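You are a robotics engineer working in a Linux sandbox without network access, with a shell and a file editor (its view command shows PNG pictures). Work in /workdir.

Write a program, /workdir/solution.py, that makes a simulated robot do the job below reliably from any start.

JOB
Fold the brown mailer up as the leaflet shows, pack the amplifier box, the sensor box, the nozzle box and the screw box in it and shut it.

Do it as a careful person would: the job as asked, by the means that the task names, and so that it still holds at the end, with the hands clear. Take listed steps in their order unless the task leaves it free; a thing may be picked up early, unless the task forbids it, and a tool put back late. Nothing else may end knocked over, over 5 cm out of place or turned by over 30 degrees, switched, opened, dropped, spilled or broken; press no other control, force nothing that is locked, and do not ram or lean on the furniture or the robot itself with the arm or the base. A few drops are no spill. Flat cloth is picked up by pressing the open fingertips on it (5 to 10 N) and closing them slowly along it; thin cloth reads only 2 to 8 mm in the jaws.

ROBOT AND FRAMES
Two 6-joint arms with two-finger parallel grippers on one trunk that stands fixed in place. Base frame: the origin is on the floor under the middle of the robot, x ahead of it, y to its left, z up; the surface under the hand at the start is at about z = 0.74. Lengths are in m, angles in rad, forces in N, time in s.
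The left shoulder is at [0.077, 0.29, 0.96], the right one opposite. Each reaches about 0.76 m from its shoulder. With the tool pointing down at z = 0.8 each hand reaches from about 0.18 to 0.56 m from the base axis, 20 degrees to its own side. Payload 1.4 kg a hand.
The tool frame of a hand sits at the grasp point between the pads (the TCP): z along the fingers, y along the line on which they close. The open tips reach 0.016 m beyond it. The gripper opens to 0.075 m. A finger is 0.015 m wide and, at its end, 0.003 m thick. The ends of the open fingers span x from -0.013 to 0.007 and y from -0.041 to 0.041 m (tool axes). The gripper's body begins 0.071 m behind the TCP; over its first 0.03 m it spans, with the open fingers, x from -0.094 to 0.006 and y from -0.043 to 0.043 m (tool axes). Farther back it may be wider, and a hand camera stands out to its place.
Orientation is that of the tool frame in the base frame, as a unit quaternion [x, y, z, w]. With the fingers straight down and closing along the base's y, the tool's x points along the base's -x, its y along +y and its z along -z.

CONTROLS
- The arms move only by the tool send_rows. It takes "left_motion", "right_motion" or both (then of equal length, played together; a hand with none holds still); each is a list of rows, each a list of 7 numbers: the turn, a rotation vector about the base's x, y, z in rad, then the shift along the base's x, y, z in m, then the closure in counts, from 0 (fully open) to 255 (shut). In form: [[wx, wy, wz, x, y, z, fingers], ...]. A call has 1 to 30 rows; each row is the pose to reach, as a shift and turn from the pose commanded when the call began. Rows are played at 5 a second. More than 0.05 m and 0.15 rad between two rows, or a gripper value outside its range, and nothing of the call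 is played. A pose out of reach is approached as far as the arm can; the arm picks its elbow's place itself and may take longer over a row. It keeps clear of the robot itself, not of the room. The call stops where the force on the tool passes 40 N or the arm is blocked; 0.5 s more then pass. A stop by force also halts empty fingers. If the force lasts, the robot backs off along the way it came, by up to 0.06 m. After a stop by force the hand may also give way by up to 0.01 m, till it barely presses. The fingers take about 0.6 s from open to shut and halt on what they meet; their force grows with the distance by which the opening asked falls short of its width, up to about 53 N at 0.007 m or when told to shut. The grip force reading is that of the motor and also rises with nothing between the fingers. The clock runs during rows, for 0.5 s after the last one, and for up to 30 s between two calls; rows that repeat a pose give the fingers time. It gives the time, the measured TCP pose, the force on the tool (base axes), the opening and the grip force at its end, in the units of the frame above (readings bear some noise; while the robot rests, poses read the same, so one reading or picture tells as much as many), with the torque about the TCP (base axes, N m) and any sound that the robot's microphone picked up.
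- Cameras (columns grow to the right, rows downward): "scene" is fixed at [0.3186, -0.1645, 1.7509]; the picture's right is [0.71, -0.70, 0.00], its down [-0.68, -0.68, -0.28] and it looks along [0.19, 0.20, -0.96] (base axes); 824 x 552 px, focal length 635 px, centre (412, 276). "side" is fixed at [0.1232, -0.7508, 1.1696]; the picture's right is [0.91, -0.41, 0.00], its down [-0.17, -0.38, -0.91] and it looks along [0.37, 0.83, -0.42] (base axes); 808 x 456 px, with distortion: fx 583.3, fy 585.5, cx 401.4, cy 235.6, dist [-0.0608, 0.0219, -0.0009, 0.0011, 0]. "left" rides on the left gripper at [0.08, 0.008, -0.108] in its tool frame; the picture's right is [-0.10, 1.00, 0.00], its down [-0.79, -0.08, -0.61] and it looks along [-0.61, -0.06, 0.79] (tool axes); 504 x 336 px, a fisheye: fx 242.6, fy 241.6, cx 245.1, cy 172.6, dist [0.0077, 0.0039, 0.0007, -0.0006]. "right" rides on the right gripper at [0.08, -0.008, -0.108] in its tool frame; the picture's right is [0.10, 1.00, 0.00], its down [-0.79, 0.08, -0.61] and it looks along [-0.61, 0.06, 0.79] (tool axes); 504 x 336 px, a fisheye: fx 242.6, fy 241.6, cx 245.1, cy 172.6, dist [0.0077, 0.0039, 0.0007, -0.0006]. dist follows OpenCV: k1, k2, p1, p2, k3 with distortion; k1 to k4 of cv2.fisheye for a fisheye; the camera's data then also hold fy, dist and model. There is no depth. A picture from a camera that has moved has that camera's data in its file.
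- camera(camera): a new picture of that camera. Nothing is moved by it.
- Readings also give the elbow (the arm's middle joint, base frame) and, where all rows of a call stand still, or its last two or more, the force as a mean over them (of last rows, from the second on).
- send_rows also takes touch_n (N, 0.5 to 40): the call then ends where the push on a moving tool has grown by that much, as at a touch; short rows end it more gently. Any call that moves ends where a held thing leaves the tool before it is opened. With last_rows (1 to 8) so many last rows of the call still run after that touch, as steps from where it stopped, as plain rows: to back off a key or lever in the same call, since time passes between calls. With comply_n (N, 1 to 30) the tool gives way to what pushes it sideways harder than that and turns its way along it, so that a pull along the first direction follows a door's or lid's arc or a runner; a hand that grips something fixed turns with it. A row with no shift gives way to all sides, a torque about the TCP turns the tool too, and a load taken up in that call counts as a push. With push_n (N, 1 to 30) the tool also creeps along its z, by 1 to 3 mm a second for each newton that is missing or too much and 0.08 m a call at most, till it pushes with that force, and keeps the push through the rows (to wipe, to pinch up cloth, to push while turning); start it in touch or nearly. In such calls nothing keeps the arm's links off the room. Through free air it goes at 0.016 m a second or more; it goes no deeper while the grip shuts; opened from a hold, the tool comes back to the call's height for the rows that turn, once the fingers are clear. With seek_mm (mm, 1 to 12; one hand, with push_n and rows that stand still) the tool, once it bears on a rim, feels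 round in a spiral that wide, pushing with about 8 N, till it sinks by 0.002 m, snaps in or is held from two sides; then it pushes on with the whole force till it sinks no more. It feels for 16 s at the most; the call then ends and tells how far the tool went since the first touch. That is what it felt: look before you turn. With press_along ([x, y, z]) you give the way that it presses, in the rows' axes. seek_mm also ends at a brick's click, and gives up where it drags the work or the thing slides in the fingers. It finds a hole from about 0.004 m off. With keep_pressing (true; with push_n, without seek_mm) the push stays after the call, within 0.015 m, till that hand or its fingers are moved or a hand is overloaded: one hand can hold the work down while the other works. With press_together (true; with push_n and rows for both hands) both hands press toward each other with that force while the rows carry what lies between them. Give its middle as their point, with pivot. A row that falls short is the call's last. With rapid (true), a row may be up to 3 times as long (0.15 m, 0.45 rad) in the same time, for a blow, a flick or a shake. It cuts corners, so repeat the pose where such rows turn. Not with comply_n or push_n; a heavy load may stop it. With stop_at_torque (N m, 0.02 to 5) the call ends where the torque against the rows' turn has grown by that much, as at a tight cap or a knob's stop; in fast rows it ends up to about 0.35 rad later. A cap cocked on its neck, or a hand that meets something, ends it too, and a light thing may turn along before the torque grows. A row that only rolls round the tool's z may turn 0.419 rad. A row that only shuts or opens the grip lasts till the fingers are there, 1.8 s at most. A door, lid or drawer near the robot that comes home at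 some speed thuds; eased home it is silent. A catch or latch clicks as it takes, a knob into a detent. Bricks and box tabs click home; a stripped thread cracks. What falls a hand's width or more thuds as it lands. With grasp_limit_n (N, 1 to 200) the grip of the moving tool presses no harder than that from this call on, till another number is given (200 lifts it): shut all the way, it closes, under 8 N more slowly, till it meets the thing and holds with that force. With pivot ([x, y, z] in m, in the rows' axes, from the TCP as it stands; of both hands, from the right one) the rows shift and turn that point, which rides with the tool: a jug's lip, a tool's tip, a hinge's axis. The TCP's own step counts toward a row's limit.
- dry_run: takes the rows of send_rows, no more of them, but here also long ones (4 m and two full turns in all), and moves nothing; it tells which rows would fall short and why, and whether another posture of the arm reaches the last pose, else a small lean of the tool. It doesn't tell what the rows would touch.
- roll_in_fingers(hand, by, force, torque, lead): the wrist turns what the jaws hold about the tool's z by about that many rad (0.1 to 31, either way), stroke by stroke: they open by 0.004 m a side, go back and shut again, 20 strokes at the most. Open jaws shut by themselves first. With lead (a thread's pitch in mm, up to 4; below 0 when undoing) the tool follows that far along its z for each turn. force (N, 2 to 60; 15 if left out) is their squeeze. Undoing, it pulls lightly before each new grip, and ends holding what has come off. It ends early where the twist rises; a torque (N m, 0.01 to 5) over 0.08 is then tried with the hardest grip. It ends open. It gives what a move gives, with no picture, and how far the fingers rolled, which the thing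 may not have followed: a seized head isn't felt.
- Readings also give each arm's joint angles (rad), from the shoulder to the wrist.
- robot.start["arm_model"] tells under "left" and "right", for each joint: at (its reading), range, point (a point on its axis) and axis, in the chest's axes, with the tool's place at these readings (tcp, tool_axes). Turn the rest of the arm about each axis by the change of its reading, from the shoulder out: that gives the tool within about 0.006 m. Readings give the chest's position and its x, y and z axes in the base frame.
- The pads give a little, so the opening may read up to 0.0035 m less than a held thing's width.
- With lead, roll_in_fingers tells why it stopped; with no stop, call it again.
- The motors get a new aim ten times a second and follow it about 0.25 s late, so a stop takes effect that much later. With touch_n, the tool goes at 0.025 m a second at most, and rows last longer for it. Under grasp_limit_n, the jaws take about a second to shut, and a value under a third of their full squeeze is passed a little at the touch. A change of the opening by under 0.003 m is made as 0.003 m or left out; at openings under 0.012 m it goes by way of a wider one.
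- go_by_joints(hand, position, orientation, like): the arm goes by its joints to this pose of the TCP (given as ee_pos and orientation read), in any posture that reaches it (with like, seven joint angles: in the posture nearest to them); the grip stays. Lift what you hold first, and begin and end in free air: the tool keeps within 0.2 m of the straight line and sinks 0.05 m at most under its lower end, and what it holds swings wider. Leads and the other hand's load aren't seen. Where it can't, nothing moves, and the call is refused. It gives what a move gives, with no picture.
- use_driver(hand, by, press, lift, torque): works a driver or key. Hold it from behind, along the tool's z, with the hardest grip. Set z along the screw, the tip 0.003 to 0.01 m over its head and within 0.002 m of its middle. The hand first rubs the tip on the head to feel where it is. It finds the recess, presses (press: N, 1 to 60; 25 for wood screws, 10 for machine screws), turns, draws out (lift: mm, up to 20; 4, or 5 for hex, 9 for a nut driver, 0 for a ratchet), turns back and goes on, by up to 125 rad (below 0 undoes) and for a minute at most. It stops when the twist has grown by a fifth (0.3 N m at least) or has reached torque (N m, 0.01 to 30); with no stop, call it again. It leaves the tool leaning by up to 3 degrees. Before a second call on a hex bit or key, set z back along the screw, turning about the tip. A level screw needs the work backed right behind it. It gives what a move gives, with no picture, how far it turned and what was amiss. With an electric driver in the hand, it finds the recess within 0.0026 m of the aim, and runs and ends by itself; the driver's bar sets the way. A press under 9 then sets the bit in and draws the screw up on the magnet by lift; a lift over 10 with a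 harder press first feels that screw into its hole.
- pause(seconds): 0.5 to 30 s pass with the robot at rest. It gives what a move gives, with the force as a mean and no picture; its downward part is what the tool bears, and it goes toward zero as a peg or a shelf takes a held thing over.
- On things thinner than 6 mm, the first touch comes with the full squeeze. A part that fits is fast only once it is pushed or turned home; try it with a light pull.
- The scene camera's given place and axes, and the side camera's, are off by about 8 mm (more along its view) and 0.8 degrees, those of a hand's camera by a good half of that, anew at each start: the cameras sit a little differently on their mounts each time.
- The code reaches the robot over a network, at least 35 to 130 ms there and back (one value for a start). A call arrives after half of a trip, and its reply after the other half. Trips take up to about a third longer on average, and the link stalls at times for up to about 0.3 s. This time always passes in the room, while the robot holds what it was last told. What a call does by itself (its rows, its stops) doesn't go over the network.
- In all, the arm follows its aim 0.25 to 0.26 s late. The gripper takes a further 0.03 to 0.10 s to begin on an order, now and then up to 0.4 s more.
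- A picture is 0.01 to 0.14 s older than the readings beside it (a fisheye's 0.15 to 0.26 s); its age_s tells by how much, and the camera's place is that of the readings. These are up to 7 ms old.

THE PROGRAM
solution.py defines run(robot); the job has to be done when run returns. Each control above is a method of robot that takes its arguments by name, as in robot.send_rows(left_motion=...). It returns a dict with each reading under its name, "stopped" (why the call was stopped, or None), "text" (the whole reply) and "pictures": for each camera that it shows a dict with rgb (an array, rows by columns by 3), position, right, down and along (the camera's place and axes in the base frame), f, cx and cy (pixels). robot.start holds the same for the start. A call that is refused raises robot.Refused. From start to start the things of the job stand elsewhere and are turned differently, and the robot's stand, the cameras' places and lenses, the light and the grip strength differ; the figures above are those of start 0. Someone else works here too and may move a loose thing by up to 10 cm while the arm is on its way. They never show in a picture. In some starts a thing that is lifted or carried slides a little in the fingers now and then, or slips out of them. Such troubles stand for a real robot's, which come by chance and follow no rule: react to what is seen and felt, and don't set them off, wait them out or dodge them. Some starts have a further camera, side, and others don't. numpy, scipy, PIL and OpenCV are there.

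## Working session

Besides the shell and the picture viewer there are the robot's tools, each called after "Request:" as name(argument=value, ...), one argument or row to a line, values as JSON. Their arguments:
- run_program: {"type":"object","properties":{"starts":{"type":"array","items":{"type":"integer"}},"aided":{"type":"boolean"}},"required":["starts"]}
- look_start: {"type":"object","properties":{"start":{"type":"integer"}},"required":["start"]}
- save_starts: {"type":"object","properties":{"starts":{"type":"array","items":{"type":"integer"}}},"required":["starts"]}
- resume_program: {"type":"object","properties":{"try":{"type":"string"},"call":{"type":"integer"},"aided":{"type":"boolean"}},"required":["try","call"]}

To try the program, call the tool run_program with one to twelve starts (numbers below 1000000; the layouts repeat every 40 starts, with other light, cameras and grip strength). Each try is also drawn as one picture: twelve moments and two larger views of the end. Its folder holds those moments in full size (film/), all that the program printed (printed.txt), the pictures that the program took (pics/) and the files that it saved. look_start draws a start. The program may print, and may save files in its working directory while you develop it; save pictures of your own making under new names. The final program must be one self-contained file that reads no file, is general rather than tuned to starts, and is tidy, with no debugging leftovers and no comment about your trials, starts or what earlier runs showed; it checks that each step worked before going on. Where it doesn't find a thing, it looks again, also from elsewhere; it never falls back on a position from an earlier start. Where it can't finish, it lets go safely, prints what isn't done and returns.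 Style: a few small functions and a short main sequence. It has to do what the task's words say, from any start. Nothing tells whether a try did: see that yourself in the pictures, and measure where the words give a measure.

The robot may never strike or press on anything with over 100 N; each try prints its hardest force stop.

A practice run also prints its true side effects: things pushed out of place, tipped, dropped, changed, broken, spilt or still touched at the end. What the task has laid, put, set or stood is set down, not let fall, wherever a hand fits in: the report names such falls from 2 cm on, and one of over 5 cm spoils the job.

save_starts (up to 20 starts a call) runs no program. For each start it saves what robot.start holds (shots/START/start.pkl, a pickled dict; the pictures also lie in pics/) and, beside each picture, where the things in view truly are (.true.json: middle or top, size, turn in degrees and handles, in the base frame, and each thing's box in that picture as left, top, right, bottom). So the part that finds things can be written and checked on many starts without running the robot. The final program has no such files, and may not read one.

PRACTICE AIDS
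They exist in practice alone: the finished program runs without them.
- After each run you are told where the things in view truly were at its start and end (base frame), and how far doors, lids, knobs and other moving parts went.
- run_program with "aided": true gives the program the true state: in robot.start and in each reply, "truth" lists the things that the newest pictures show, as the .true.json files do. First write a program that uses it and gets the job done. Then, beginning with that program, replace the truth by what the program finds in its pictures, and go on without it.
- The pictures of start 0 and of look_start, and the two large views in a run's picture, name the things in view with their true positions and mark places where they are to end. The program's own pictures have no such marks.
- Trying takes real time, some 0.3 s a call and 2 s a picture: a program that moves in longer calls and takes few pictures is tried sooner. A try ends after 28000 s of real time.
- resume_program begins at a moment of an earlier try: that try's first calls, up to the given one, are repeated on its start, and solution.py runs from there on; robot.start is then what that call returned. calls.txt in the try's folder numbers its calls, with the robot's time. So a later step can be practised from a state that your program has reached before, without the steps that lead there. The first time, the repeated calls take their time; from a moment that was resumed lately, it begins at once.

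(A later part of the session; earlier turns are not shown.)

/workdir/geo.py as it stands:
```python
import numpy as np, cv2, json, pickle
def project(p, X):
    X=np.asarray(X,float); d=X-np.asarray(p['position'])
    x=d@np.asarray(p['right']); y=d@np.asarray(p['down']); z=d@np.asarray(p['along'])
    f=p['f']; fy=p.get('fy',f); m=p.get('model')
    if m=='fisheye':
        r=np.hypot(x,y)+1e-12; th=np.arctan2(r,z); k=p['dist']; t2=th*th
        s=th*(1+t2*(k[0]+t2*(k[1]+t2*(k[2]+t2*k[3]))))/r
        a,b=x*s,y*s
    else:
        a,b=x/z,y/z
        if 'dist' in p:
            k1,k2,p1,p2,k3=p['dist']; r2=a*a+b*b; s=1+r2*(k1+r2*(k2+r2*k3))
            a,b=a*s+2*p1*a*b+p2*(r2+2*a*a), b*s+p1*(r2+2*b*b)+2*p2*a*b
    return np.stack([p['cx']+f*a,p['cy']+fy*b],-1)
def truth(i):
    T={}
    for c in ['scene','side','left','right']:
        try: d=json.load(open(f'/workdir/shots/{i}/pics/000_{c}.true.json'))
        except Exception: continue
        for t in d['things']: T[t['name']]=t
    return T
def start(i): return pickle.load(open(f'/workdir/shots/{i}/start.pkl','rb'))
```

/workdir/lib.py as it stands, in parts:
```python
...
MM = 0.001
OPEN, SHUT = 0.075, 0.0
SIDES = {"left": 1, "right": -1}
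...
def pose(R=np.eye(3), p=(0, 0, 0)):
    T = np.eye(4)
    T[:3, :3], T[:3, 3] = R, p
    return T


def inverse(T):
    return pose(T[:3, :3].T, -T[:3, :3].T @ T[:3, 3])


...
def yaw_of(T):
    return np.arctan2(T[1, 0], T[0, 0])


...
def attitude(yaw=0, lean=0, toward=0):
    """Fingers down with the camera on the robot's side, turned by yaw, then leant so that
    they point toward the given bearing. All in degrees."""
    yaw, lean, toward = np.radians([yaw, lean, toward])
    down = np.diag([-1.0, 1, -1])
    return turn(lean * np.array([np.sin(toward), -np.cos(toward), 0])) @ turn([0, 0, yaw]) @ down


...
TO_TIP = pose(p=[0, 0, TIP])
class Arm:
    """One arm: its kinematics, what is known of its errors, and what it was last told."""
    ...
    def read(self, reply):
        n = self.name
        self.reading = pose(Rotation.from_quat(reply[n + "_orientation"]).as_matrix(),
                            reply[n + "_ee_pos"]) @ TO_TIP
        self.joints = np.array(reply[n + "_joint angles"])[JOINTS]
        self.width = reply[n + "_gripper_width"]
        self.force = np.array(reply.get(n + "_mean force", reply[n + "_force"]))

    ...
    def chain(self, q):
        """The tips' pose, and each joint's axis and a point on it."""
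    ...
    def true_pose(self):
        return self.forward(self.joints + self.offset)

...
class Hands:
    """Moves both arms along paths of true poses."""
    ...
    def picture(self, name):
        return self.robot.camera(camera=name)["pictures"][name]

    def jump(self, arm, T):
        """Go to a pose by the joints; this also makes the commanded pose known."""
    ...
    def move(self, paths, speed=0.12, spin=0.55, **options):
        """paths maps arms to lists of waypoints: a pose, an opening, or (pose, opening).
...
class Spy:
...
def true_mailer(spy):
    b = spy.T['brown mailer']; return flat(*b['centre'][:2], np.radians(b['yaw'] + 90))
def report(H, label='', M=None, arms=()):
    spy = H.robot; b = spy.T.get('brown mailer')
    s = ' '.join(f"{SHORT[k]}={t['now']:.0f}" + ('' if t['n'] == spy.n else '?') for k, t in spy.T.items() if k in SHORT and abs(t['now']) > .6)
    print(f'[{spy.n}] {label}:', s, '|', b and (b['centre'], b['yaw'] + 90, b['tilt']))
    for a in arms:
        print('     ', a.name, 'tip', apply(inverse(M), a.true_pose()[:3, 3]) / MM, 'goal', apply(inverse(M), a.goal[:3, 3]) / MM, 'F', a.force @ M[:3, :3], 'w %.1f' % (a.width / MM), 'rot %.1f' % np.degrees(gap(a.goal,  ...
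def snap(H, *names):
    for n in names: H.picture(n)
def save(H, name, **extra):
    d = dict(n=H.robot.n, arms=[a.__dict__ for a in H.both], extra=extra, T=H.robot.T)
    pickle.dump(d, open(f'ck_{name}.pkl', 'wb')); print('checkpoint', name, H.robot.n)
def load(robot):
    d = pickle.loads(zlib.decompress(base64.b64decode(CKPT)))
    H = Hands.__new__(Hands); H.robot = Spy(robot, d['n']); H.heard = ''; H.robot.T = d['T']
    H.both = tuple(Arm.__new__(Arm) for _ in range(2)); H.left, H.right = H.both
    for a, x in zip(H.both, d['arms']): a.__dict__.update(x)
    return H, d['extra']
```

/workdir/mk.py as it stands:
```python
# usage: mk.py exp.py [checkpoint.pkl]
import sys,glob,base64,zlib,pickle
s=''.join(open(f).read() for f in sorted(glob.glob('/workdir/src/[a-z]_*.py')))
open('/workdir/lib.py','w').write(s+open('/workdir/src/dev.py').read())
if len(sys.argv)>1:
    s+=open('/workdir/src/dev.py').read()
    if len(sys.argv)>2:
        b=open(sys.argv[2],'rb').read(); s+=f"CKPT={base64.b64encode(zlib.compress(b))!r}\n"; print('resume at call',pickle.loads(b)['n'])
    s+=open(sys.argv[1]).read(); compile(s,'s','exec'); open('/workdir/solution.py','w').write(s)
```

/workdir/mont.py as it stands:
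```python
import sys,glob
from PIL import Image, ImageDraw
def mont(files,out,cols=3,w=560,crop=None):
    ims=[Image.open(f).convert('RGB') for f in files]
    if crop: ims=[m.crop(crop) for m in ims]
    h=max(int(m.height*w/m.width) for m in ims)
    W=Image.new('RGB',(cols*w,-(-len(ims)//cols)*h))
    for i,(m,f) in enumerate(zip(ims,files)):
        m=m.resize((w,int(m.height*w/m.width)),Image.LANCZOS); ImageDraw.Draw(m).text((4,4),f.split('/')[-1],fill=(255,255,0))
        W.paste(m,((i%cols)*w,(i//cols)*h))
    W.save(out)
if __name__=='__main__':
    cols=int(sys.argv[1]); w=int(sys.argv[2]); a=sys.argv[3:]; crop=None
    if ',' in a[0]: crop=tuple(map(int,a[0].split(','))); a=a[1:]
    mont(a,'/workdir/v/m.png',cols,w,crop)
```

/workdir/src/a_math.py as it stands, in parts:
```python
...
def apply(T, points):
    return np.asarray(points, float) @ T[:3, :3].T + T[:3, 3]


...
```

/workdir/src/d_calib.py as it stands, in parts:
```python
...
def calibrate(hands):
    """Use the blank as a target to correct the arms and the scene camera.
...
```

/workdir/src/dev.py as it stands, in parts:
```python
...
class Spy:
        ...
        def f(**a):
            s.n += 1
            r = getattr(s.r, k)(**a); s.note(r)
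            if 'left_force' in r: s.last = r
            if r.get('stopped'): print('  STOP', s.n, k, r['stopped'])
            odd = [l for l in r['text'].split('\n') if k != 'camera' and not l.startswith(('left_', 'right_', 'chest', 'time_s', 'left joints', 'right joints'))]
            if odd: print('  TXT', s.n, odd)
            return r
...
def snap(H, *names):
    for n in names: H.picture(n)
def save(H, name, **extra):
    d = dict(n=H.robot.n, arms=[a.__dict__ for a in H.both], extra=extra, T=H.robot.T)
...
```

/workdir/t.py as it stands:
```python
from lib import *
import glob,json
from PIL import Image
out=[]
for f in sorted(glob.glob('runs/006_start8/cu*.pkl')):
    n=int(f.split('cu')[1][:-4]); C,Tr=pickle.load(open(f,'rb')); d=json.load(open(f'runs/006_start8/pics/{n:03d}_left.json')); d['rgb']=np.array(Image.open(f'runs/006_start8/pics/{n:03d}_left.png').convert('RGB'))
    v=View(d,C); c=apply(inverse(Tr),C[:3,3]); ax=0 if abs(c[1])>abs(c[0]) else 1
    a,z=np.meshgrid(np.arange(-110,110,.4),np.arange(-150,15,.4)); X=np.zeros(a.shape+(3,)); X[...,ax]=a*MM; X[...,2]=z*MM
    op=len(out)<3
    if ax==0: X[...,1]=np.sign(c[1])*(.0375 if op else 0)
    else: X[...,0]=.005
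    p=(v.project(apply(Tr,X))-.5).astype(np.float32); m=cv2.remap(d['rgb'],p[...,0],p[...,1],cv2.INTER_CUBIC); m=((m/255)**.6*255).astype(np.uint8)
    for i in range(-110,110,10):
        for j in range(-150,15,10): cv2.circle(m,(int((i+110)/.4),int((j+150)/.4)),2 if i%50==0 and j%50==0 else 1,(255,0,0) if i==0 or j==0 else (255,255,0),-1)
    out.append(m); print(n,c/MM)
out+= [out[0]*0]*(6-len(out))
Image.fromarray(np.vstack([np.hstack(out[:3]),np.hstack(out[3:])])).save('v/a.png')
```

View /workdir/v/a.png

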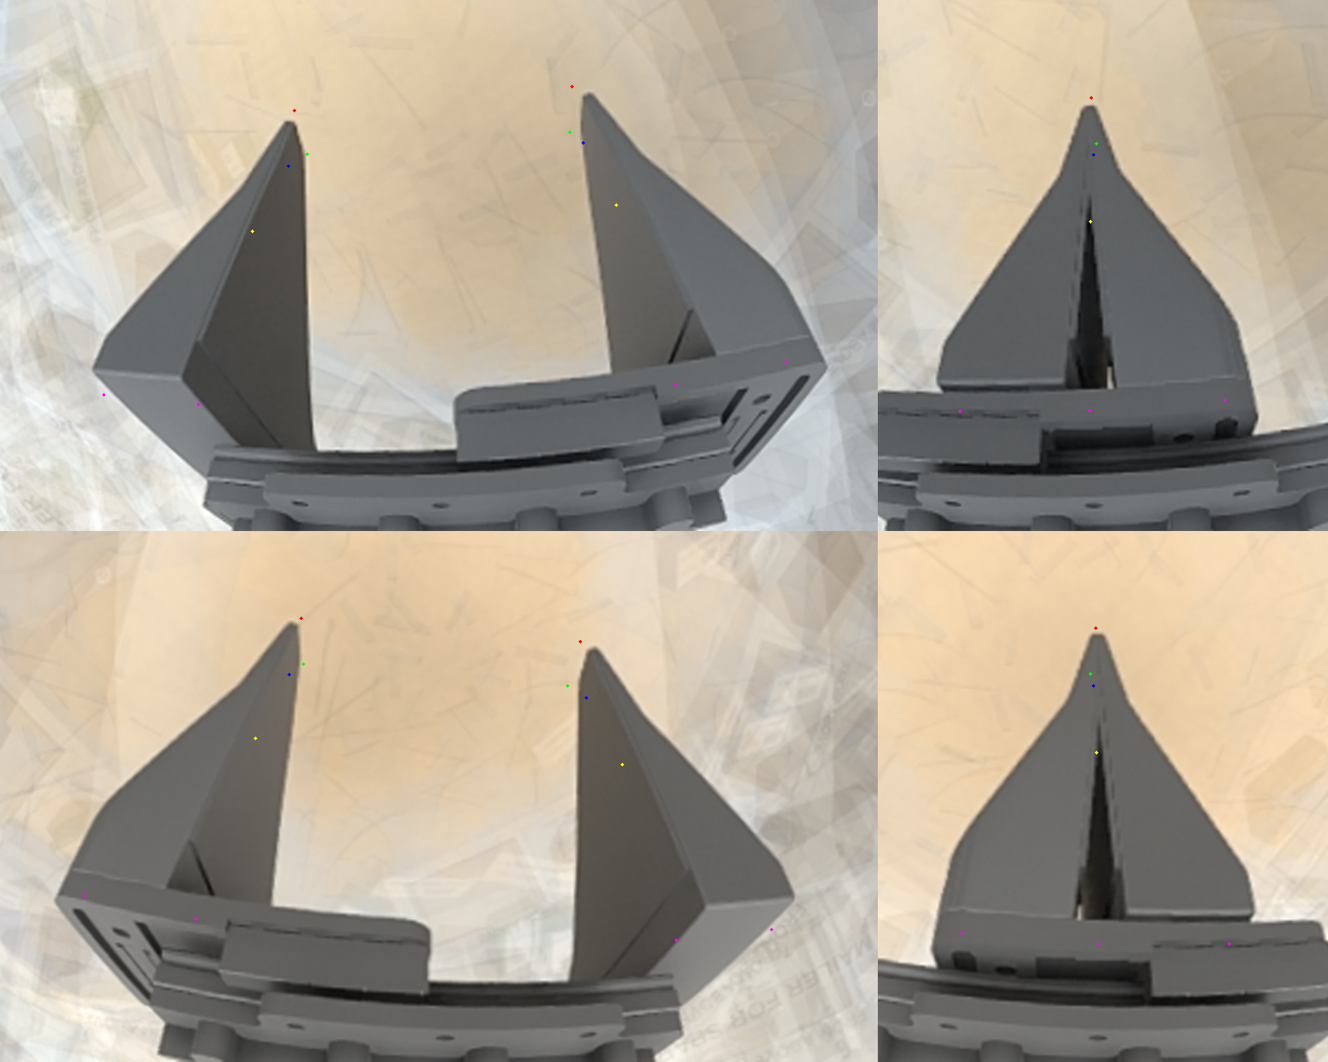

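```bash
cd /workdir; ls runs/006_start8 runs/006_start8/pics | tr '\n' ' '; sed -n 44,62p runs/006_start8/calls.txt | tr '\n' ';'
```

```text
runs/006_start8: calls.txt ck_cal.pkl cu49.pkl cu51.pkl cu53.pkl cu56.pkl cu58.pkl cu60.pkl film film.png pics printed.txt solution.py  runs/006_start8/pics: 000_left.json 000_left.png 000_right.json 000_right.png 000_scene.json 000_scene.png 000_side.json 000_side.png 003_scene.json 003_scene.png 005_left.json 005_left.png 007_left.json 007_left.png 010_left.json 010_left.png 012_left.json 012_left.png 014_left.json 014_left.png 016_left.json 016_left.png 019_left.json 019_left.png 021_left.json 021_left.png 023_left.json 023_left.png 025_left.json 025_left.png 029_right.json 029_right.png 031_right.json 031_right.png 033_right.json 033_right.png 036_right.json 036_right.png 038_right.json 038_right.png 040_right.json 040_right.png 042_right.json 042_right.png 045_right.json 045_right.png 047_right.json 047_right.png 049_right.json 049_right.png 055_left.json 055_left.png 057_left.json 057_left.png 060_left.json 060_left.png 063_left.json 063_left.png 065_left.json 065_left.png 068_left.json 068_left.png 44 34.0 s camera;45 35.7 s go_by_joints;46 42.7 s go_by_joints;47 43.5 s send_rows;48 45.0 s go_by_joints;49 45.0 s camera;50 46.3 s go_by_joints;51 46.4 s camera;52 48.1 s go_by_joints;53 48.2 s camera;54 50.0 s send_rows;55 51.3 s go_by_joints;56 51.3 s camera;57 52.6 s go_by_joints;58 52.7 s camera;59 54.4 s go_by_joints;60 54.5 s camera;61 55.7 s go_by_joints;62 57.0 s go_by_joints;
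```

```bash
cd /workdir; python3 - <<'E'
s=open('t.py').read()
s=s.replace("n=int(f.split('cu')[1][:-4]);","n=[55,57,60,63,65,68][len(out)];")
exec(s)
s=open('src/dev.py').read()
s=s.replace("    for n in names: H.picture(n)\n","""    k = H.robot.n
    for n in names:
        p = H.picture(n); cv2.imwrite(f's{k:03d}_{n}.jpg', p['rgb'][..., ::-1], [cv2.IMWRITE_JPEG_QUALITY, 95])
""")
open('src/dev.py','w').write(s)
E
```

```text
55 [ -4.4 266.6  31. ]
57 [-303.1    0.5   28.9]
60 [272.   35.3  38.7]
63 [  0.4 273.4  30.8]
65 [-305.     3.    27.6]
68 [272.1  36.   38.3]
```

View /workdir/v/a.png

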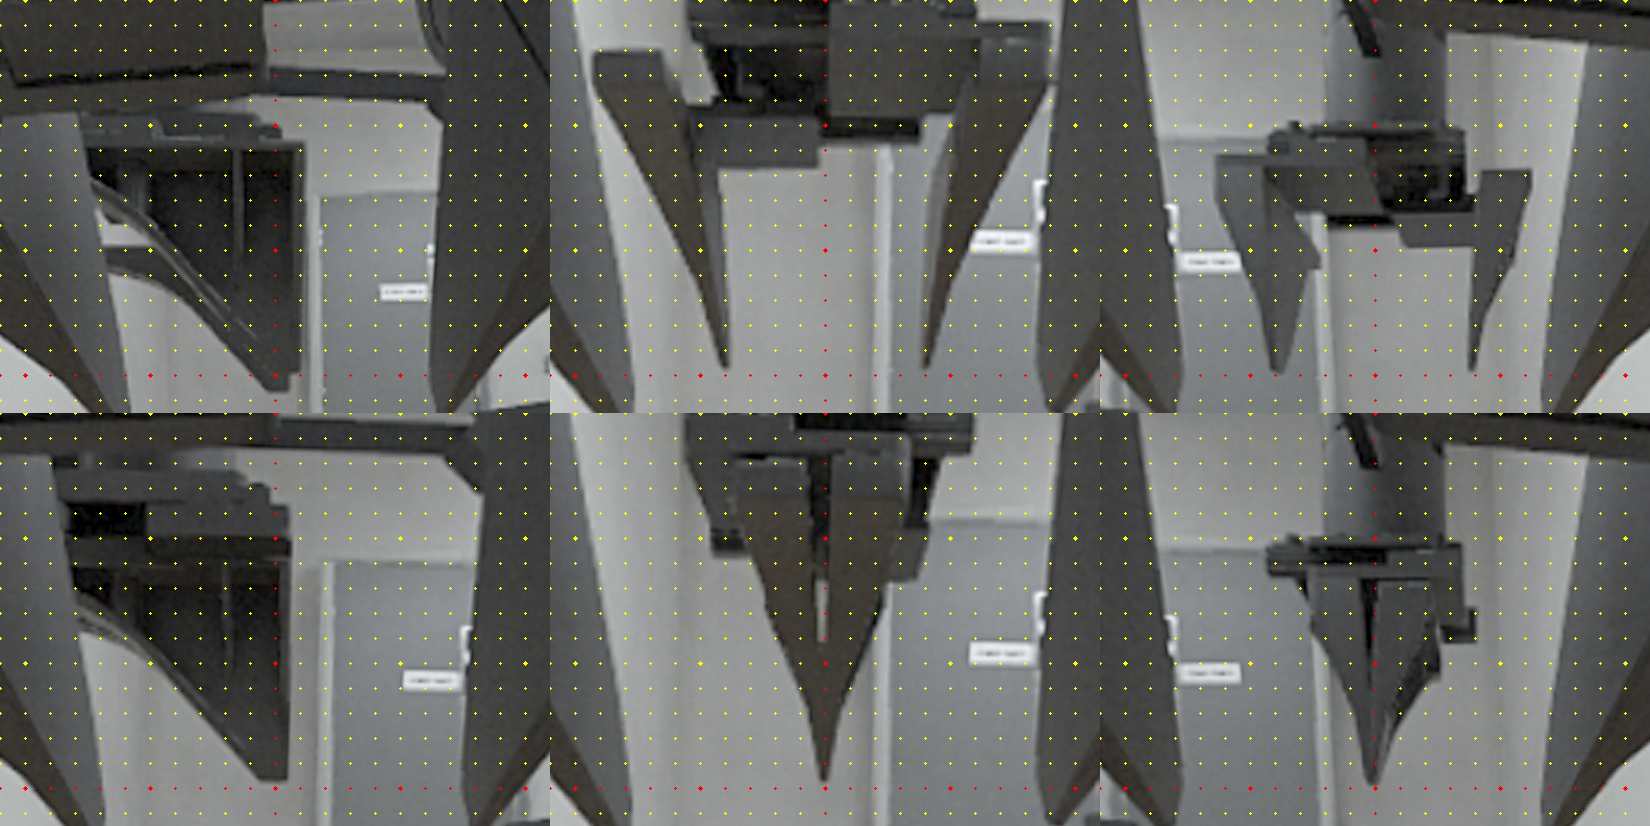

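```bash
cd /workdir; sed -i 's/^APEX = .*/APEX = np.array([0.0045, 0.0025, 0.0])/' src/d_calib.py
cat > exp.py <<'E'
def run(robot):
    H=Hands(Spy(robot)); L,R=H.both
    M,cam=calibrate(H); Mt=true_mailer(H.robot)
    print('blank err',(M[:3,3]-Mt[:3,3])/MM,np.degrees(yaw_of(M)-yaw_of(Mt)))
    for a in H.both: print(np.degrees(a.offset),a.base/MM,np.degrees(a.friction)*10,a.lens[:3,3]/MM)
    save(H,'cal',M=M,cam=cam)
    P=lambda u,v,z,*att: M@pose(attitude(*att),MM*np.array([u,v,z]))
    H.move({L:[SHUT],R:[SHUT]})
    ar=(0,30,90)
    H.jump(R,P(15,-55,40,*ar)); H.move({R:[P(15,-55,-20,*ar)]},speed=.05); snap(H,'right'); report(H,'hold',M,[R])
    al=(-90,25,-20)
    H.jump(L,P(-125,50,40,*al)); H.move({L:[P(-125,50,-5,*al)]},speed=.05); report(H,'down',M,[L])
    for u in (-115,-110,-105):
        H.move({L:[P(u,50,-5,*al)]},speed=.03); report(H,f'in{u}',M,[L])
    snap(H,'left')
    arc=lambda a,r: P(-54-r*np.cos(np.radians(a)),50,1.5+r*np.sin(np.radians(a)),*al)
    for a,r in ((5,51),(15,51),(30,51),(45,50),(60,48),(75,46),(90,44)):
        H.move({L:[arc(a,r)]},speed=.03); report(H,f'arc{a}',M,[L])
        if a in(15,45,90): snap(H,'left','side')
    H.move({L:[arc(60,46),arc(30,52),arc(30,80)]},speed=.05); report(H,'back',M,[L]); snap(H,'left')
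    H.robot.pause(seconds=10); report(H,'10s')
E
python3 mk.py exp.py
```

```text
(no output)
```

Request:
run_program(
  starts=[8],
  aided=true,
)

```text
start 8: the program ran to its end; ended at 75 s after 71 calls; force stops 0; side effects: parcel is still touched; picture: runs/007_start8/film.png
truly, at the start (base frame, m): brown mailer middle [0.401, 0.007, 0.741], turned -88.0 degrees; amplifier box middle [0.462, 0.265, 0.749], turned 133.0 degrees; brown mailer inside top [0.405, 0.007, 0.743], turned -88.0 degrees; sensor box middle [0.324, 0.325, 0.749], turned 123.0 degrees; nozzle box middle [0.532, -0.334, 0.749], turned -128.0 degrees; screw box middle [0.513, -0.239, 0.749], turned -66.0 degrees; brown mailer left front ear middle [0.315, 0.118, 0.741], turned to -0.0 degrees (shut 90.0, open 0.0); brown mailer left wall top middle [0.396, 0.162, 0.741], turned to 0.0 degrees (shut 90.0, open 0.0); brown mailer left inner wall middle [0.395, 0.194, 0.741], turned to 0.0 degrees (shut 90.0, open 0.0); brown mailer left outer wall middle [0.397, 0.13, 0.741], turned to -0.0 degrees (shut 90.0, open 0.0); brown mailer front wall middle [0.318, 0.005, 0.741], turned to 0.0 degrees (shut 90.0, open 0.0); brown mailer left back ear middle [0.479, 0.123, 0.741], turned to 0.0 degrees (shut 90.0, open 0.0); brown mailer back wall middle [0.484, 0.01, 0.741], turned to -0.0 degrees (shut 90.0, open 0.0); blue t-shirt middle [0.478, -0.602, 0.73], its own corners (two of the hem, then the upper outer ends) [[0.555, -0.418, 0.722], [0.627, -0.493, 0.722], [0.454, -0.602, 0.733], [0.508, -0.618, 0.729]], the middle of its top edge [0.684, -0.715, 0.732], 29% lying open; brown mailer right front ear middle [0.322, -0.109, 0.741], turned to -0.0 degrees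 (shut 90.0, open 0.0); brown mailer left lid wing middle [0.562, 0.115, 0.741], turned to 0.0 degrees (shut 90.0, open 0.0)
truly, at the end (base frame, m): brown mailer middle [0.402, 0.01, 0.741], turned -88.0 degrees; amplifier box middle [0.462, 0.265, 0.749], turned 133.0 degrees; brown mailer inside top [0.406, 0.01, 0.743], turned -88.0 degrees; sensor box middle [0.324, 0.325, 0.749], turned 123.0 degrees; nozzle box middle [0.532, -0.334, 0.749], turned -128.0 degrees; screw box middle [0.513, -0.239, 0.749], turned -66.0 degrees; brown mailer right outer wall middle [0.405, -0.113, 0.741], turned to 0.0 degrees (shut 90.0, open 0.0); brown mailer right back ear middle [0.487, -0.101, 0.742], turned to 0.0 degrees (shut 90.0, open 0.0); brown mailer front wall middle [0.319, 0.007, 0.742], turned to 0.0 degrees (shut 90.0, open 0.0); brown mailer back wall middle [0.485, 0.012, 0.741], turned to 0.0 degrees (shut 90.0, open 0.0); brown mailer left front ear middle [0.317, 0.121, 0.742], turned to -0.0 degrees (shut 90.0, open 0.0); brown mailer right wall top middle [0.406, -0.145, 0.742], turned to -0.0 degrees (shut 90.0, open 0.0); brown mailer right front ear middle [0.323, -0.106, 0.742], turned to 0.0 degrees (shut 90.0, open 0.0); brown mailer right inner wall middle [0.407, -0.177, 0.742], turned to -0.0 degrees (shut 90.0, open 0.0); brown mailer left outer wall middle [0.398, 0.132, 0.742], turned to 0.0 degrees (shut 90.0, open 0.0); brown mailer right lid wing middle [0.57, -0.088, 0.741], turned to 0.0 degrees (shut 90.0, open 0.0)
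truly, parts that move: brown mailer left front ear turns from 90 (shut) to 0 (open) degrees: -0 at the start, -0 to -0 on the way, -0 at the end; brown mailer left wall top turns from 90 (shut) to 0 (open) degrees: 0 at the start, 0 to 0 on the way, 0 at the end; brown mailer left inner wall turns from 90 (shut) to 0 (open) degrees: 0 at the start, 0 to 0 on the way, 0 at the end; brown mailer left outer wall turns from 90 (shut) to 0 (open) degrees: -0 at the start, -0 to -0 on the way, 0 at the end; brown mailer front wall turns from 90 (shut) to 0 (open) degrees: 0 at the start, 0 to 0 on the way, 0 at the end; brown mailer left back ear turns from 90 (shut) to 0 (open) degrees: 0 at the start, 0 to 0 on the way, 0 at the end; brown mailer back wall turns from 90 (shut) to 0 (open) degrees: -0 at the start, -0 to -0 on the way, 0 at the end; brown mailer right front ear turns from 90 (shut) to 0 (open) degrees: -0 at the start, -0 to -0 on the way, 0 at the end
blank err [-3.6  2.5  0. ] 0.6369881762477363
[-1.2  0.8 -0.1  1.5 -1.4 -0.2] [ 0.5  1.5 -0.6] [2.  7.6 4.8 3.8 4.1 2.7] [  78.1    7.  -121.1]
[ 1.1  0.2  0.1 -0.7  1.1 -2.1] [-0.6 -1.8 -1.1] [2.3 7.1 5.2 3.5 4.4 3.5] [  77.6   -7.9 -120.4]
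checkpoint cal 45
[49] hold:  | ([0.401, 0.009, 0.741], 2.0, 0)
      right tip [ 11.5 -48.9  -0.2] goal [ 15. -55. -20.] F [-3.7 -3.   9.6] w 0.0 rot 1.9
[51] down:  | ([0.401, 0.009, 0.741], 2.0, 0)
      left tip [-126.5   51.6    0.2] goal [-125.   50.   -5.] F [-2.1  1.1  8.6] w 0.0 rot 0.5
[52] in-115:  | ([0.401, 0.009, 0.741], 2.0, 0)
      left tip [-124.5   52.5    0.1] goal [-115.   50.   -5.] F [-9.2  4.4 11.3] w 0.0 rot 1.2
[53] in-110:  | ([0.401, 0.009, 0.741], 2.0, 0)
      left tip [-124.1   52.4   -0.2] goal [-110.   50.   -5.] F [-12.5   4.7  14.1] w 0.0 rot 2.1
[54] in-105:  | ([0.401, 0.009, 0.741], 2.0, 0)
      left tip [-123.6   53.2   -0.4] goal [-105.   50.   -5.] F [-12.6   0.6  16.7] w 0.0 rot 3.1
[56] arc5:  | ([0.402, 0.01, 0.741], 2.0, 0)
      left tip [-110.2   52.6    3.7] goal [-104.8   50.     5.9] F [-0.3 -2.3 -2.7] w 0.0 rot 1.8
[57] arc15:  | ([0.402, 0.01, 0.741], 2.0, 0)
      left tip [-105.8   48.5   12.4] goal [-103.3   50.    14.7] F [-0.2  0.1 -3.4] w 0.0 rot 1.1
[60] arc30:  | ([0.402, 0.01, 0.741], 2.0, 0)
      left tip [-100.7   49.3   25.4] goal [-98.2  50.   27. ] F [-0.2 -0.4 -3.4] w 0.0 rot 0.9
[61] arc45:  | ([0.402, 0.01, 0.741], 2.0, 0)
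      left tip [-90.5  49.4  35.3] goal [-89.4  50.   36.9] F [-1.6  1.1 -2.8] w 0.0 rot 0.5
[64] arc60:  | ([0.402, 0.01, 0.741], 2.0, 0)
      left tip [-78.3  50.9  42. ] goal [-78.   50.   43.1] F [-1.5  0.3 -2.3] w 0.0 rot 0.2
[65] arc75:  | ([0.402, 0.01, 0.741], 2.0, 0)
      left tip [-66.   50.9  45.4] goal [-65.9  50.   45.9] F [-4.1  3.3  0.4] w 0.0 rot 0.1
[66] arc90:  | ([0.402, 0.01, 0.741], 2.0, 0)
      left tip [-54.4  51.4  45.4] goal [-54.   50.   45.5] F [-2.9  3.4  1.3] w 0.0 rot 0.2
[69] back:  | ([0.402, 0.01, 0.741], 2.0, 0)
      left tip [-123.8   51.1   41.5] goal [-123.3   50.    41.5] F [ 2.6 -5.4 -3.7] w 0.0 rot 0.4
[71] 10s:  | ([0.402, 0.01, 0.741], 2.0, 0)
```

```bash
cd /workdir; cat > exp.py <<'E'
LOG=[]
def rec(H):
    for a in H.both:
        r=H.robot.last; LOG.append((a.name,a.aim,a.joints,r[a.name+'_force'],r[a.name+'_ft_torque'],a.goal_joints-a.offset,a.lead.copy(),a.reading))
    pickle.dump(LOG,open('log.pkl','wb'))
def run(robot):
    H,X=load(robot); L,R=H.both; M=true_mailer(H.robot)
    P=lambda u,v,z,*att: X['M']@pose(attitude(*att),MM*np.array([u,v,z]))
    def mv(p,lab,**k):
        H.move(p,**k); report(H,lab,X['M'],list(p)); rec(H)
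    H.move({L:[SHUT],R:[SHUT]})
    ar=(0,20,90)
    H.jump(R,P(15,-60,40,*ar)); mv({R:[P(15,-60,-20,*ar)]},'hold',speed=.05); snap(H,'right')
    al=(-90,9,0)
    H.jump(L,P(-118,65,30,*al)); mv({L:[P(-118,65,-2,*al)]},'down',speed=.03)
    for u,z in ((-110,-2),(-102,-2),(-102,0),(-102,2),(-102,4)):
        mv({L:[P(u,65,z,*al)]},f'in{u} {z}',speed=.01)
    snap(H,'left')
    arc=lambda a,r: P(-54-r*np.cos(np.radians(a)),65,1.5+r*np.sin(np.radians(a)),*al)
    for a,r in ((10,48),(20,48),(30,48),(45,48),(60,48),(75,46),(90,44)):
        mv({L:[arc(a,r)]},f'arc{a}',speed=.02)
        if a in(20,45,90): snap(H,'left','side')
    H.move({L:[arc(60,46),arc(30,52),arc(30,80)]},speed=.05); report(H,'back'); snap(H,'left')
    H.robot.pause(seconds=10); report(H,'10s')
E
python3 mk.py exp.py runs/007_start8/ck_cal.pkl
```

```text
resume at call 45
```

Request:
resume_program(
  try="007_start8",
  call=45,
  aided=true,
)

```text
start 8: the program ran to its end; ended at 72 s after 28 calls; force stops 0; side effects: parcel is still touched; picture: runs/008_start8/film.png
truly, at the start (base frame, m): brown mailer middle [0.401, 0.007, 0.741], turned -88.0 degrees; amplifier box middle [0.462, 0.265, 0.749], turned 133.0 degrees; brown mailer inside top [0.405, 0.007, 0.743], turned -88.0 degrees; sensor box middle [0.324, 0.325, 0.749], turned 123.0 degrees; nozzle box middle [0.532, -0.334, 0.749], turned -128.0 degrees; screw box middle [0.513, -0.239, 0.749], turned -66.0 degrees; brown mailer left front ear middle [0.315, 0.118, 0.741], turned to -0.0 degrees (shut 90.0, open 0.0); brown mailer left wall top middle [0.396, 0.162, 0.741], turned to 0.0 degrees (shut 90.0, open 0.0); brown mailer left inner wall middle [0.395, 0.194, 0.741], turned to 0.0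 degrees (shut 90.0, open 0.0); brown mailer left outer wall middle [0.397, 0.13, 0.741], turned to -0.0 degrees (shut 90.0, open 0.0); brown mailer front wall middle [0.318, 0.005, 0.741], turned to 0.0 degrees (shut 90.0, open 0.0); brown mailer left back ear middle [0.479, 0.123, 0.741], turned to 0.0 degrees (shut 90.0, open 0.0); brown mailer back wall middle [0.484, 0.01, 0.741], turned to -0.0 degrees (shut 90.0, open 0.0); blue t-shirt middle [0.478, -0.602, 0.73], its own corners (two of the hem, then the upper outer ends) [[0.555, -0.418, 0.722], [0.627, -0.493, 0.722], [0.454, -0.602, 0.733], [0.508, -0.618, 0.729]], the middle of its top edge [0.684, -0.715, 0.732], 29% lying open; brown mailer right front ear middle [0.322, -0.109, 0.741], turned to -0.0 degrees (shut 90.0, open 0.0); brown mailer left lid wing middle [0.562, 0.115, 0.741], turned to 0.0 degrees (shut 90.0, open 0.0)
truly, at the end (base frame, m): brown mailer middle [0.403, 0.008, 0.741], turned -89.0 degrees; amplifier box middle [0.462, 0.265, 0.749], turned 133.0 degrees; brown mailer inside top [0.407, 0.008, 0.743], turned -89.0 degrees; sensor box middle [0.324, 0.325, 0.749], turned 123.0 degrees; nozzle box middle [0.532, -0.334, 0.749], turned -128.0 degrees; screw box middle [0.513, -0.239, 0.749], turned -66.0 degrees; brown mailer right outer wall middle [0.404, -0.114, 0.742], turned to 0.0 degrees (shut 90.0, open 0.0); brown mailer left front ear middle [0.32, 0.121, 0.742], turned to 0.0 degrees (shut 90.0, open 0.0); brown mailer right back ear middle [0.486, -0.104, 0.742], turned to 0.0 degrees (shut 90.0, open 0.0); brown mailer back wall middle [0.486, 0.009, 0.741], turned to 0.0 degrees (shut 90.0, open 0.0); brown mailer right wall top middle [0.404, -0.146, 0.742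], turned to -0.0 degrees (shut 90.0, open 0.0); brown mailer front wall middle [0.32, 0.008, 0.742], turned to 0.0 degrees (shut 90.0, open 0.0); brown mailer right front ear middle [0.322, -0.106, 0.742], turned to 0.0 degrees (shut 90.0, open 0.0); brown mailer right inner wall middle [0.405, -0.178, 0.742], turned to -0.0 degrees (shut 90.0, open 0.0); brown mailer left outer wall middle [0.401, 0.131, 0.741], turned to 0.0 degrees (shut 90.0, open 0.0); brown mailer right lid wing middle [0.569, -0.093, 0.742], turned to 0.0 degrees (shut 90.0, open 0.0)
truly, parts that move: brown mailer left front ear turns from 90 (shut) to 0 (open) degrees: -0 at the start, -0 to -0 on the way, 0 at the end; brown mailer left wall top turns from 90 (shut) to 0 (open) degrees: 0 at the start, 0 to 0 on the way, 0 at the end; brown mailer left inner wall turns from 90 (shut) to 0 (open) degrees: 0 at the start, 0 to 0 on the way, 0 at the end; brown mailer left outer wall turns from 90 (shut) to 0 (open) degrees: -0 at the start, -0 to -0 on the way, 0 at the end; brown mailer front wall turns from 90 (shut) to 0 (open) degrees: 0 at the start, 0 to 0 on the way, 0 at the end; brown mailer left back ear turns from 90 (shut) to 0 (open) degrees: 0 at the start, 0 to 0 on the way, 0 at the end; brown mailer back wall turns from 90 (shut) to 0 (open) degrees: -0 at the start, -0 to -0 on the way, 0 at the end; brown mailer right front ear turns from 90 (shut) to 0 (open) degrees: -0 at the start, -0 to -0 on the way, 0 at the end
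[48] hold:  | ([0.401, 0.007, 0.741], 2.0, 0)
      right tip [ 11.  -55.1  -0.7] goal [ 15. -60. -20.] F [-6.3 -3.8  9. ] w 0.0 rot 1.6
[51] down:  | ([0.401, 0.007, 0.741], 2.0, 0)
      left tip [-121.1   66.4   -2.1] goal [-118.   65.   -2.] F [-0.2 -0.4  3.6] w 0.0 rot 0.7
[52] in-110 -2:  | ([0.401, 0.007, 0.741], 2.0, 0)
      left tip [-113.6   68.7   -1.5] goal [-110.   65.   -2.] F [-3.4  3.9  2.8] w 0.0 rot 0.9
[53] in-102 -2:  | ([0.402, 0.008, 0.741], 1.0, 0)
      left tip [-112.    70.8   -1.7] goal [-102.   65.   -2.] F [-4.5  4.9  2.8] w 0.0 rot 2.3
[54] in-102 0:  | ([0.402, 0.008, 0.741], 1.0, 0)
      left tip [-111.    70.8   -1. ] goal [-102.   65.    0.] F [-4.2  2.3 -0.1] w 0.0 rot 2.2
[55] in-102 2:  | ([0.403, 0.008, 0.741], 1.0, 0)
      left tip [-110.4   69.8    0.8] goal [-102.   65.    2.] F [ 2.  -2.7 -3.3] w 0.0 rot 2.2
[56] in-102 4:  | ([0.403, 0.008, 0.741], 1.0, 0)
      left tip [-110.    69.8    1.1] goal [-102.   65.    4.] F [-0.6 -1.4 -2.6] w 0.0 rot 2.1
[58] arc10:  | ([0.403, 0.008, 0.741], 1.0, 0)
      left tip [-105.5   63.8    8. ] goal [-101.3   65.     9.8] F [-0.9 -0.2 -3.2] w 0.0 rot 1.1
[59] arc20:  | ([0.403, 0.008, 0.741], 1.0, 0)
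      left tip [-102.6   63.1   15.3] goal [-99.1  65.   17.9] F [-0.7 -0.7 -2.5] w 0.0 rot 1.1
[62] arc30:  | ([0.403, 0.008, 0.741], 1.0, 0)
      left tip [-98.7  64.3  22.8] goal [-95.6  65.   25.5] F [ 0.   0.  -3.3] w 0.0 rot 0.9
[63] arc45:  | ([0.403, 0.008, 0.741], 1.0, 0)
      left tip [-90.5  64.7  34. ] goal [-87.9  65.   35.4] F [ 1.3 -2.9 -4.5] w 0.0 rot 0.8
[66] arc60:  | ([0.403, 0.008, 0.741], 1.0, 0)
      left tip [-80.5  65.   41.2] goal [-78.   65.   43.1] F [-0.9 -0.6 -3.3] w 0.0 rot 0.8
[67] arc75:  | ([0.403, 0.008, 0.741], 1.0, 0)
      left tip [-68.   63.8  45.2] goal [-65.9  65.   45.9] F [-3.1  3.3  0.7] w 0.0 rot 0.7
[68] arc90:  | ([0.403, 0.008, 0.741], 1.0, 0)
      left tip [-55.8  65.2  44.2] goal [-54.   65.   45.5] F [-4.7  5.6  0.2] w 0.0 rot 0.6
[71] back:  | ([0.403, 0.008, 0.741], 1.0, 0)
[73] 10s:  | ([0.403, 0.008, 0.741], 1.0, 0)
```

```bash
cd /workdir; cat > t.py <<'E'
from lib import *
import geo
np.set_printoptions(precision=2)
S=geo.start(8); A={n:Arm(n,S) for n in SIDES}; D=[]
for n,aim,q,F,Tq,qd,lead,rd in pickle.load(open('runs/008_start8/log.pkl','rb')):
    a=A[n]; T,ax,pt=a.chain(q); tcp=(T@inverse(TO_TIP))[:3,3]
    tau=np.cross(ax,tcp-pt)@np.array(F)+ax@np.array(Tq)
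    if n=='left' or not D: D.append((qd+lead-q,-tau)); print(n,np.degrees(qd+lead-q),-tau,np.degrees(lead))
e=np.array([d[0] for d in D]);t=np.array([d[1] for d in D]); print([np.polyfit(e[:,j],t[:,j],1) for j in range(6)])
E
python3 t.py; cd runs/008_start8; python3 ../../mont.py 3 500 s048_right.jpg s056_left.jpg s059_side.jpg
```

```text
left [-0.15 -0.5   0.19 -0.37 -0.92 -0.22] [-0.08  0.14  1.11  0.75 -0.12  0.06] [-0.2  -0.76  0.48 -0.38 -0.41 -0.27]
left [ 0.1   0.93  0.22 -0.66  0.73 -0.4 ] [-0.06  1.06  0.61 -0.04  0.03 -0.06] [ 0.19  0.76  0.48 -0.38  0.4   0.27]
left [-0.11  1.14 -0.97 -0.23  0.52 -0.6 ] [-0.01 -0.16 -1.69 -1.23 -0.   -0.16] [-0.2   0.76 -0.48  0.38  0.12 -0.27]
left [-0.43  1.09 -0.89 -1.55  0.94 -0.8 ] [ 0.03 -0.55 -2.4  -1.68  0.11 -0.26] [-0.2   0.76 -0.48  0.38 -0.17 -0.27]
left [-0.31 -0.11 -0.95 -1.16  0.93 -0.51] [-0.49 -0.81 -1.72 -0.94  0.37 -0.25] [-0.19 -0.23 -0.48  0.38 -0.17 -0.27]
left [-0.31 -0.85 -0.61 -1.29  0.93 -0.63] [-0.17 -0.44  0.77  0.74  0.28  0.14] [-0.19 -0.76 -0.48  0.38 -0.17 -0.27]
left [-0.25 -1.12 -0.67 -0.9   0.93 -0.51] [-0.43 -0.55  0.01  0.31  0.37 -0.06] [-0.19 -0.76 -0.48  0.38 -0.17 -0.27]
left [-0.36 -0.96 -0.48  0.23  0.79 -0.61] [-0.21 -1.   -0.64 -0.    0.42 -0.14] [-0.2  -0.76 -0.48  0.38 -0.2  -0.27]
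left [-0.31 -1.05 -0.52  0.61  0.68 -0.8 ] [-0.27 -0.71 -0.33  0.1   0.37 -0.13] [-0.2  -0.76 -0.48  0.38 -0.28 -0.27]
left [-0.22 -0.96 -0.75  0.68  0.51 -0.31] [ 0.02 -0.94 -0.51  0.12  0.24 -0.07] [-0.2  -0.76 -0.48  0.38 -0.41 -0.27]
left [-0.14 -0.75 -0.73  0.5   0.42 -0.24] [-0.29 -0.85  0.43  0.83  0.37 -0.06] [-0.2  -0.76 -0.48  0.38 -0.41 -0.27]
left [-0.11 -0.75 -0.84  0.62  0.41 -0.21] [-0.32 -1.   -0.6   0.08  0.35 -0.13] [-0.2  -0.76 -0.48  0.38 -0.41 -0.27]
left [-0.25  0.8  -0.6   0.44  0.27 -0.35] [ 0.1  -0.38 -1.52 -1.    0.04 -0.19] [-0.2   0.76 -0.48  0.38 -0.41 -0.27]
left [-0.13  0.73 -0.67  0.41  0.12 -0.35] [ 0.42 -0.96 -2.65 -1.64 -0.06 -0.33] [-0.2   0.76 -0.48  0.38 -0.41 -0.27]
[array([21.52, -0.05]), array([16.46, -0.46]), array([117.38,   0.56]), array([ 9.1 , -0.23]), array([13.86,  0.07]), array([ 6.29, -0.06])]
```

View /workdir/v/m.png

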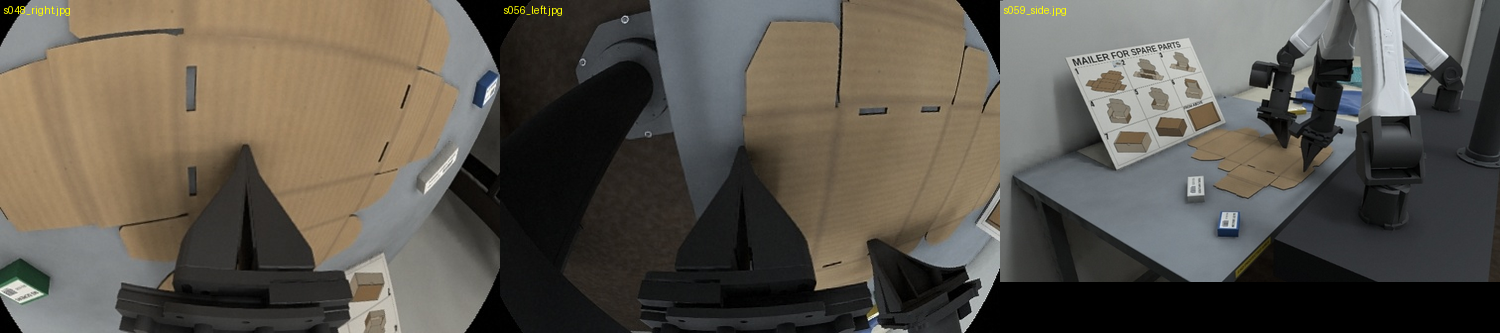

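```bash
cd /workdir; cat > exp.py <<'E'
def run(robot):
    H,X=load(robot); L,R=H.both; M=X['M']
    P=lambda u,v,z,*att,w=0: M@pose(attitude(*att),MM*np.array([u,v,z]))@pose(p=[0,w*MM,0])
    def mv(p,lab,**k):
        H.move(p,**k); report(H,lab,M,list(p))
    H.move({R:[SHUT]})
    ar=(0,10,90)
    H.jump(R,P(0,-20,40,*ar)); mv({R:[P(0,-20,-30,*ar)]},'hold',speed=.05)
    al=(0,70,-90); k=dict(w=-39)
    print('ydir',attitude(*al)[:,1])
    if attitude(*al)[2,1]>0: k=dict(w=39)
    H.jump(L,P(-5,228,30,*al,**k)); snap(H,'left'); 
    for v,z in ((228,0),(222,-2),(212,-2),(200,-2),(190,-2),(190,5),(190,15),(190,30)):
        H.move({L:[P(-5,v,z,*al,**k)]},speed=.015); report(H,f'spat {v} {z} -> {apply(inverse(M)@L.true_pose(),[0,-k["w"]*MM,0])/MM} {L.force}')
        if (v,z) in((200,-2),(190,30)): snap(H,'left','side')
    H.move({L:[P(-5,240,40,*al,**k),P(-5,240,90,*al,**k)]},speed=.05); report(H,'away')
    al=(-90,15,0); H.move({L:[SHUT]})
    H.jump(L,P(-118,75,40,*al)); snap(H,'left'); mv({L:[P(-116,75,-2,*al)]},'down',speed=.03)
    for u,z in ((-100,-2),(-80,-2),(-80,4),(-80,10),(-78,20),(-70,30)):
        mv({L:[P(u,75,z,*al)]},f'in{u} {z}',speed=.015)
    snap(H,'left','side')
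E
python3 mk.py exp.py runs/007_start8/ck_cal.pkl
```

```text
resume at call 45
```

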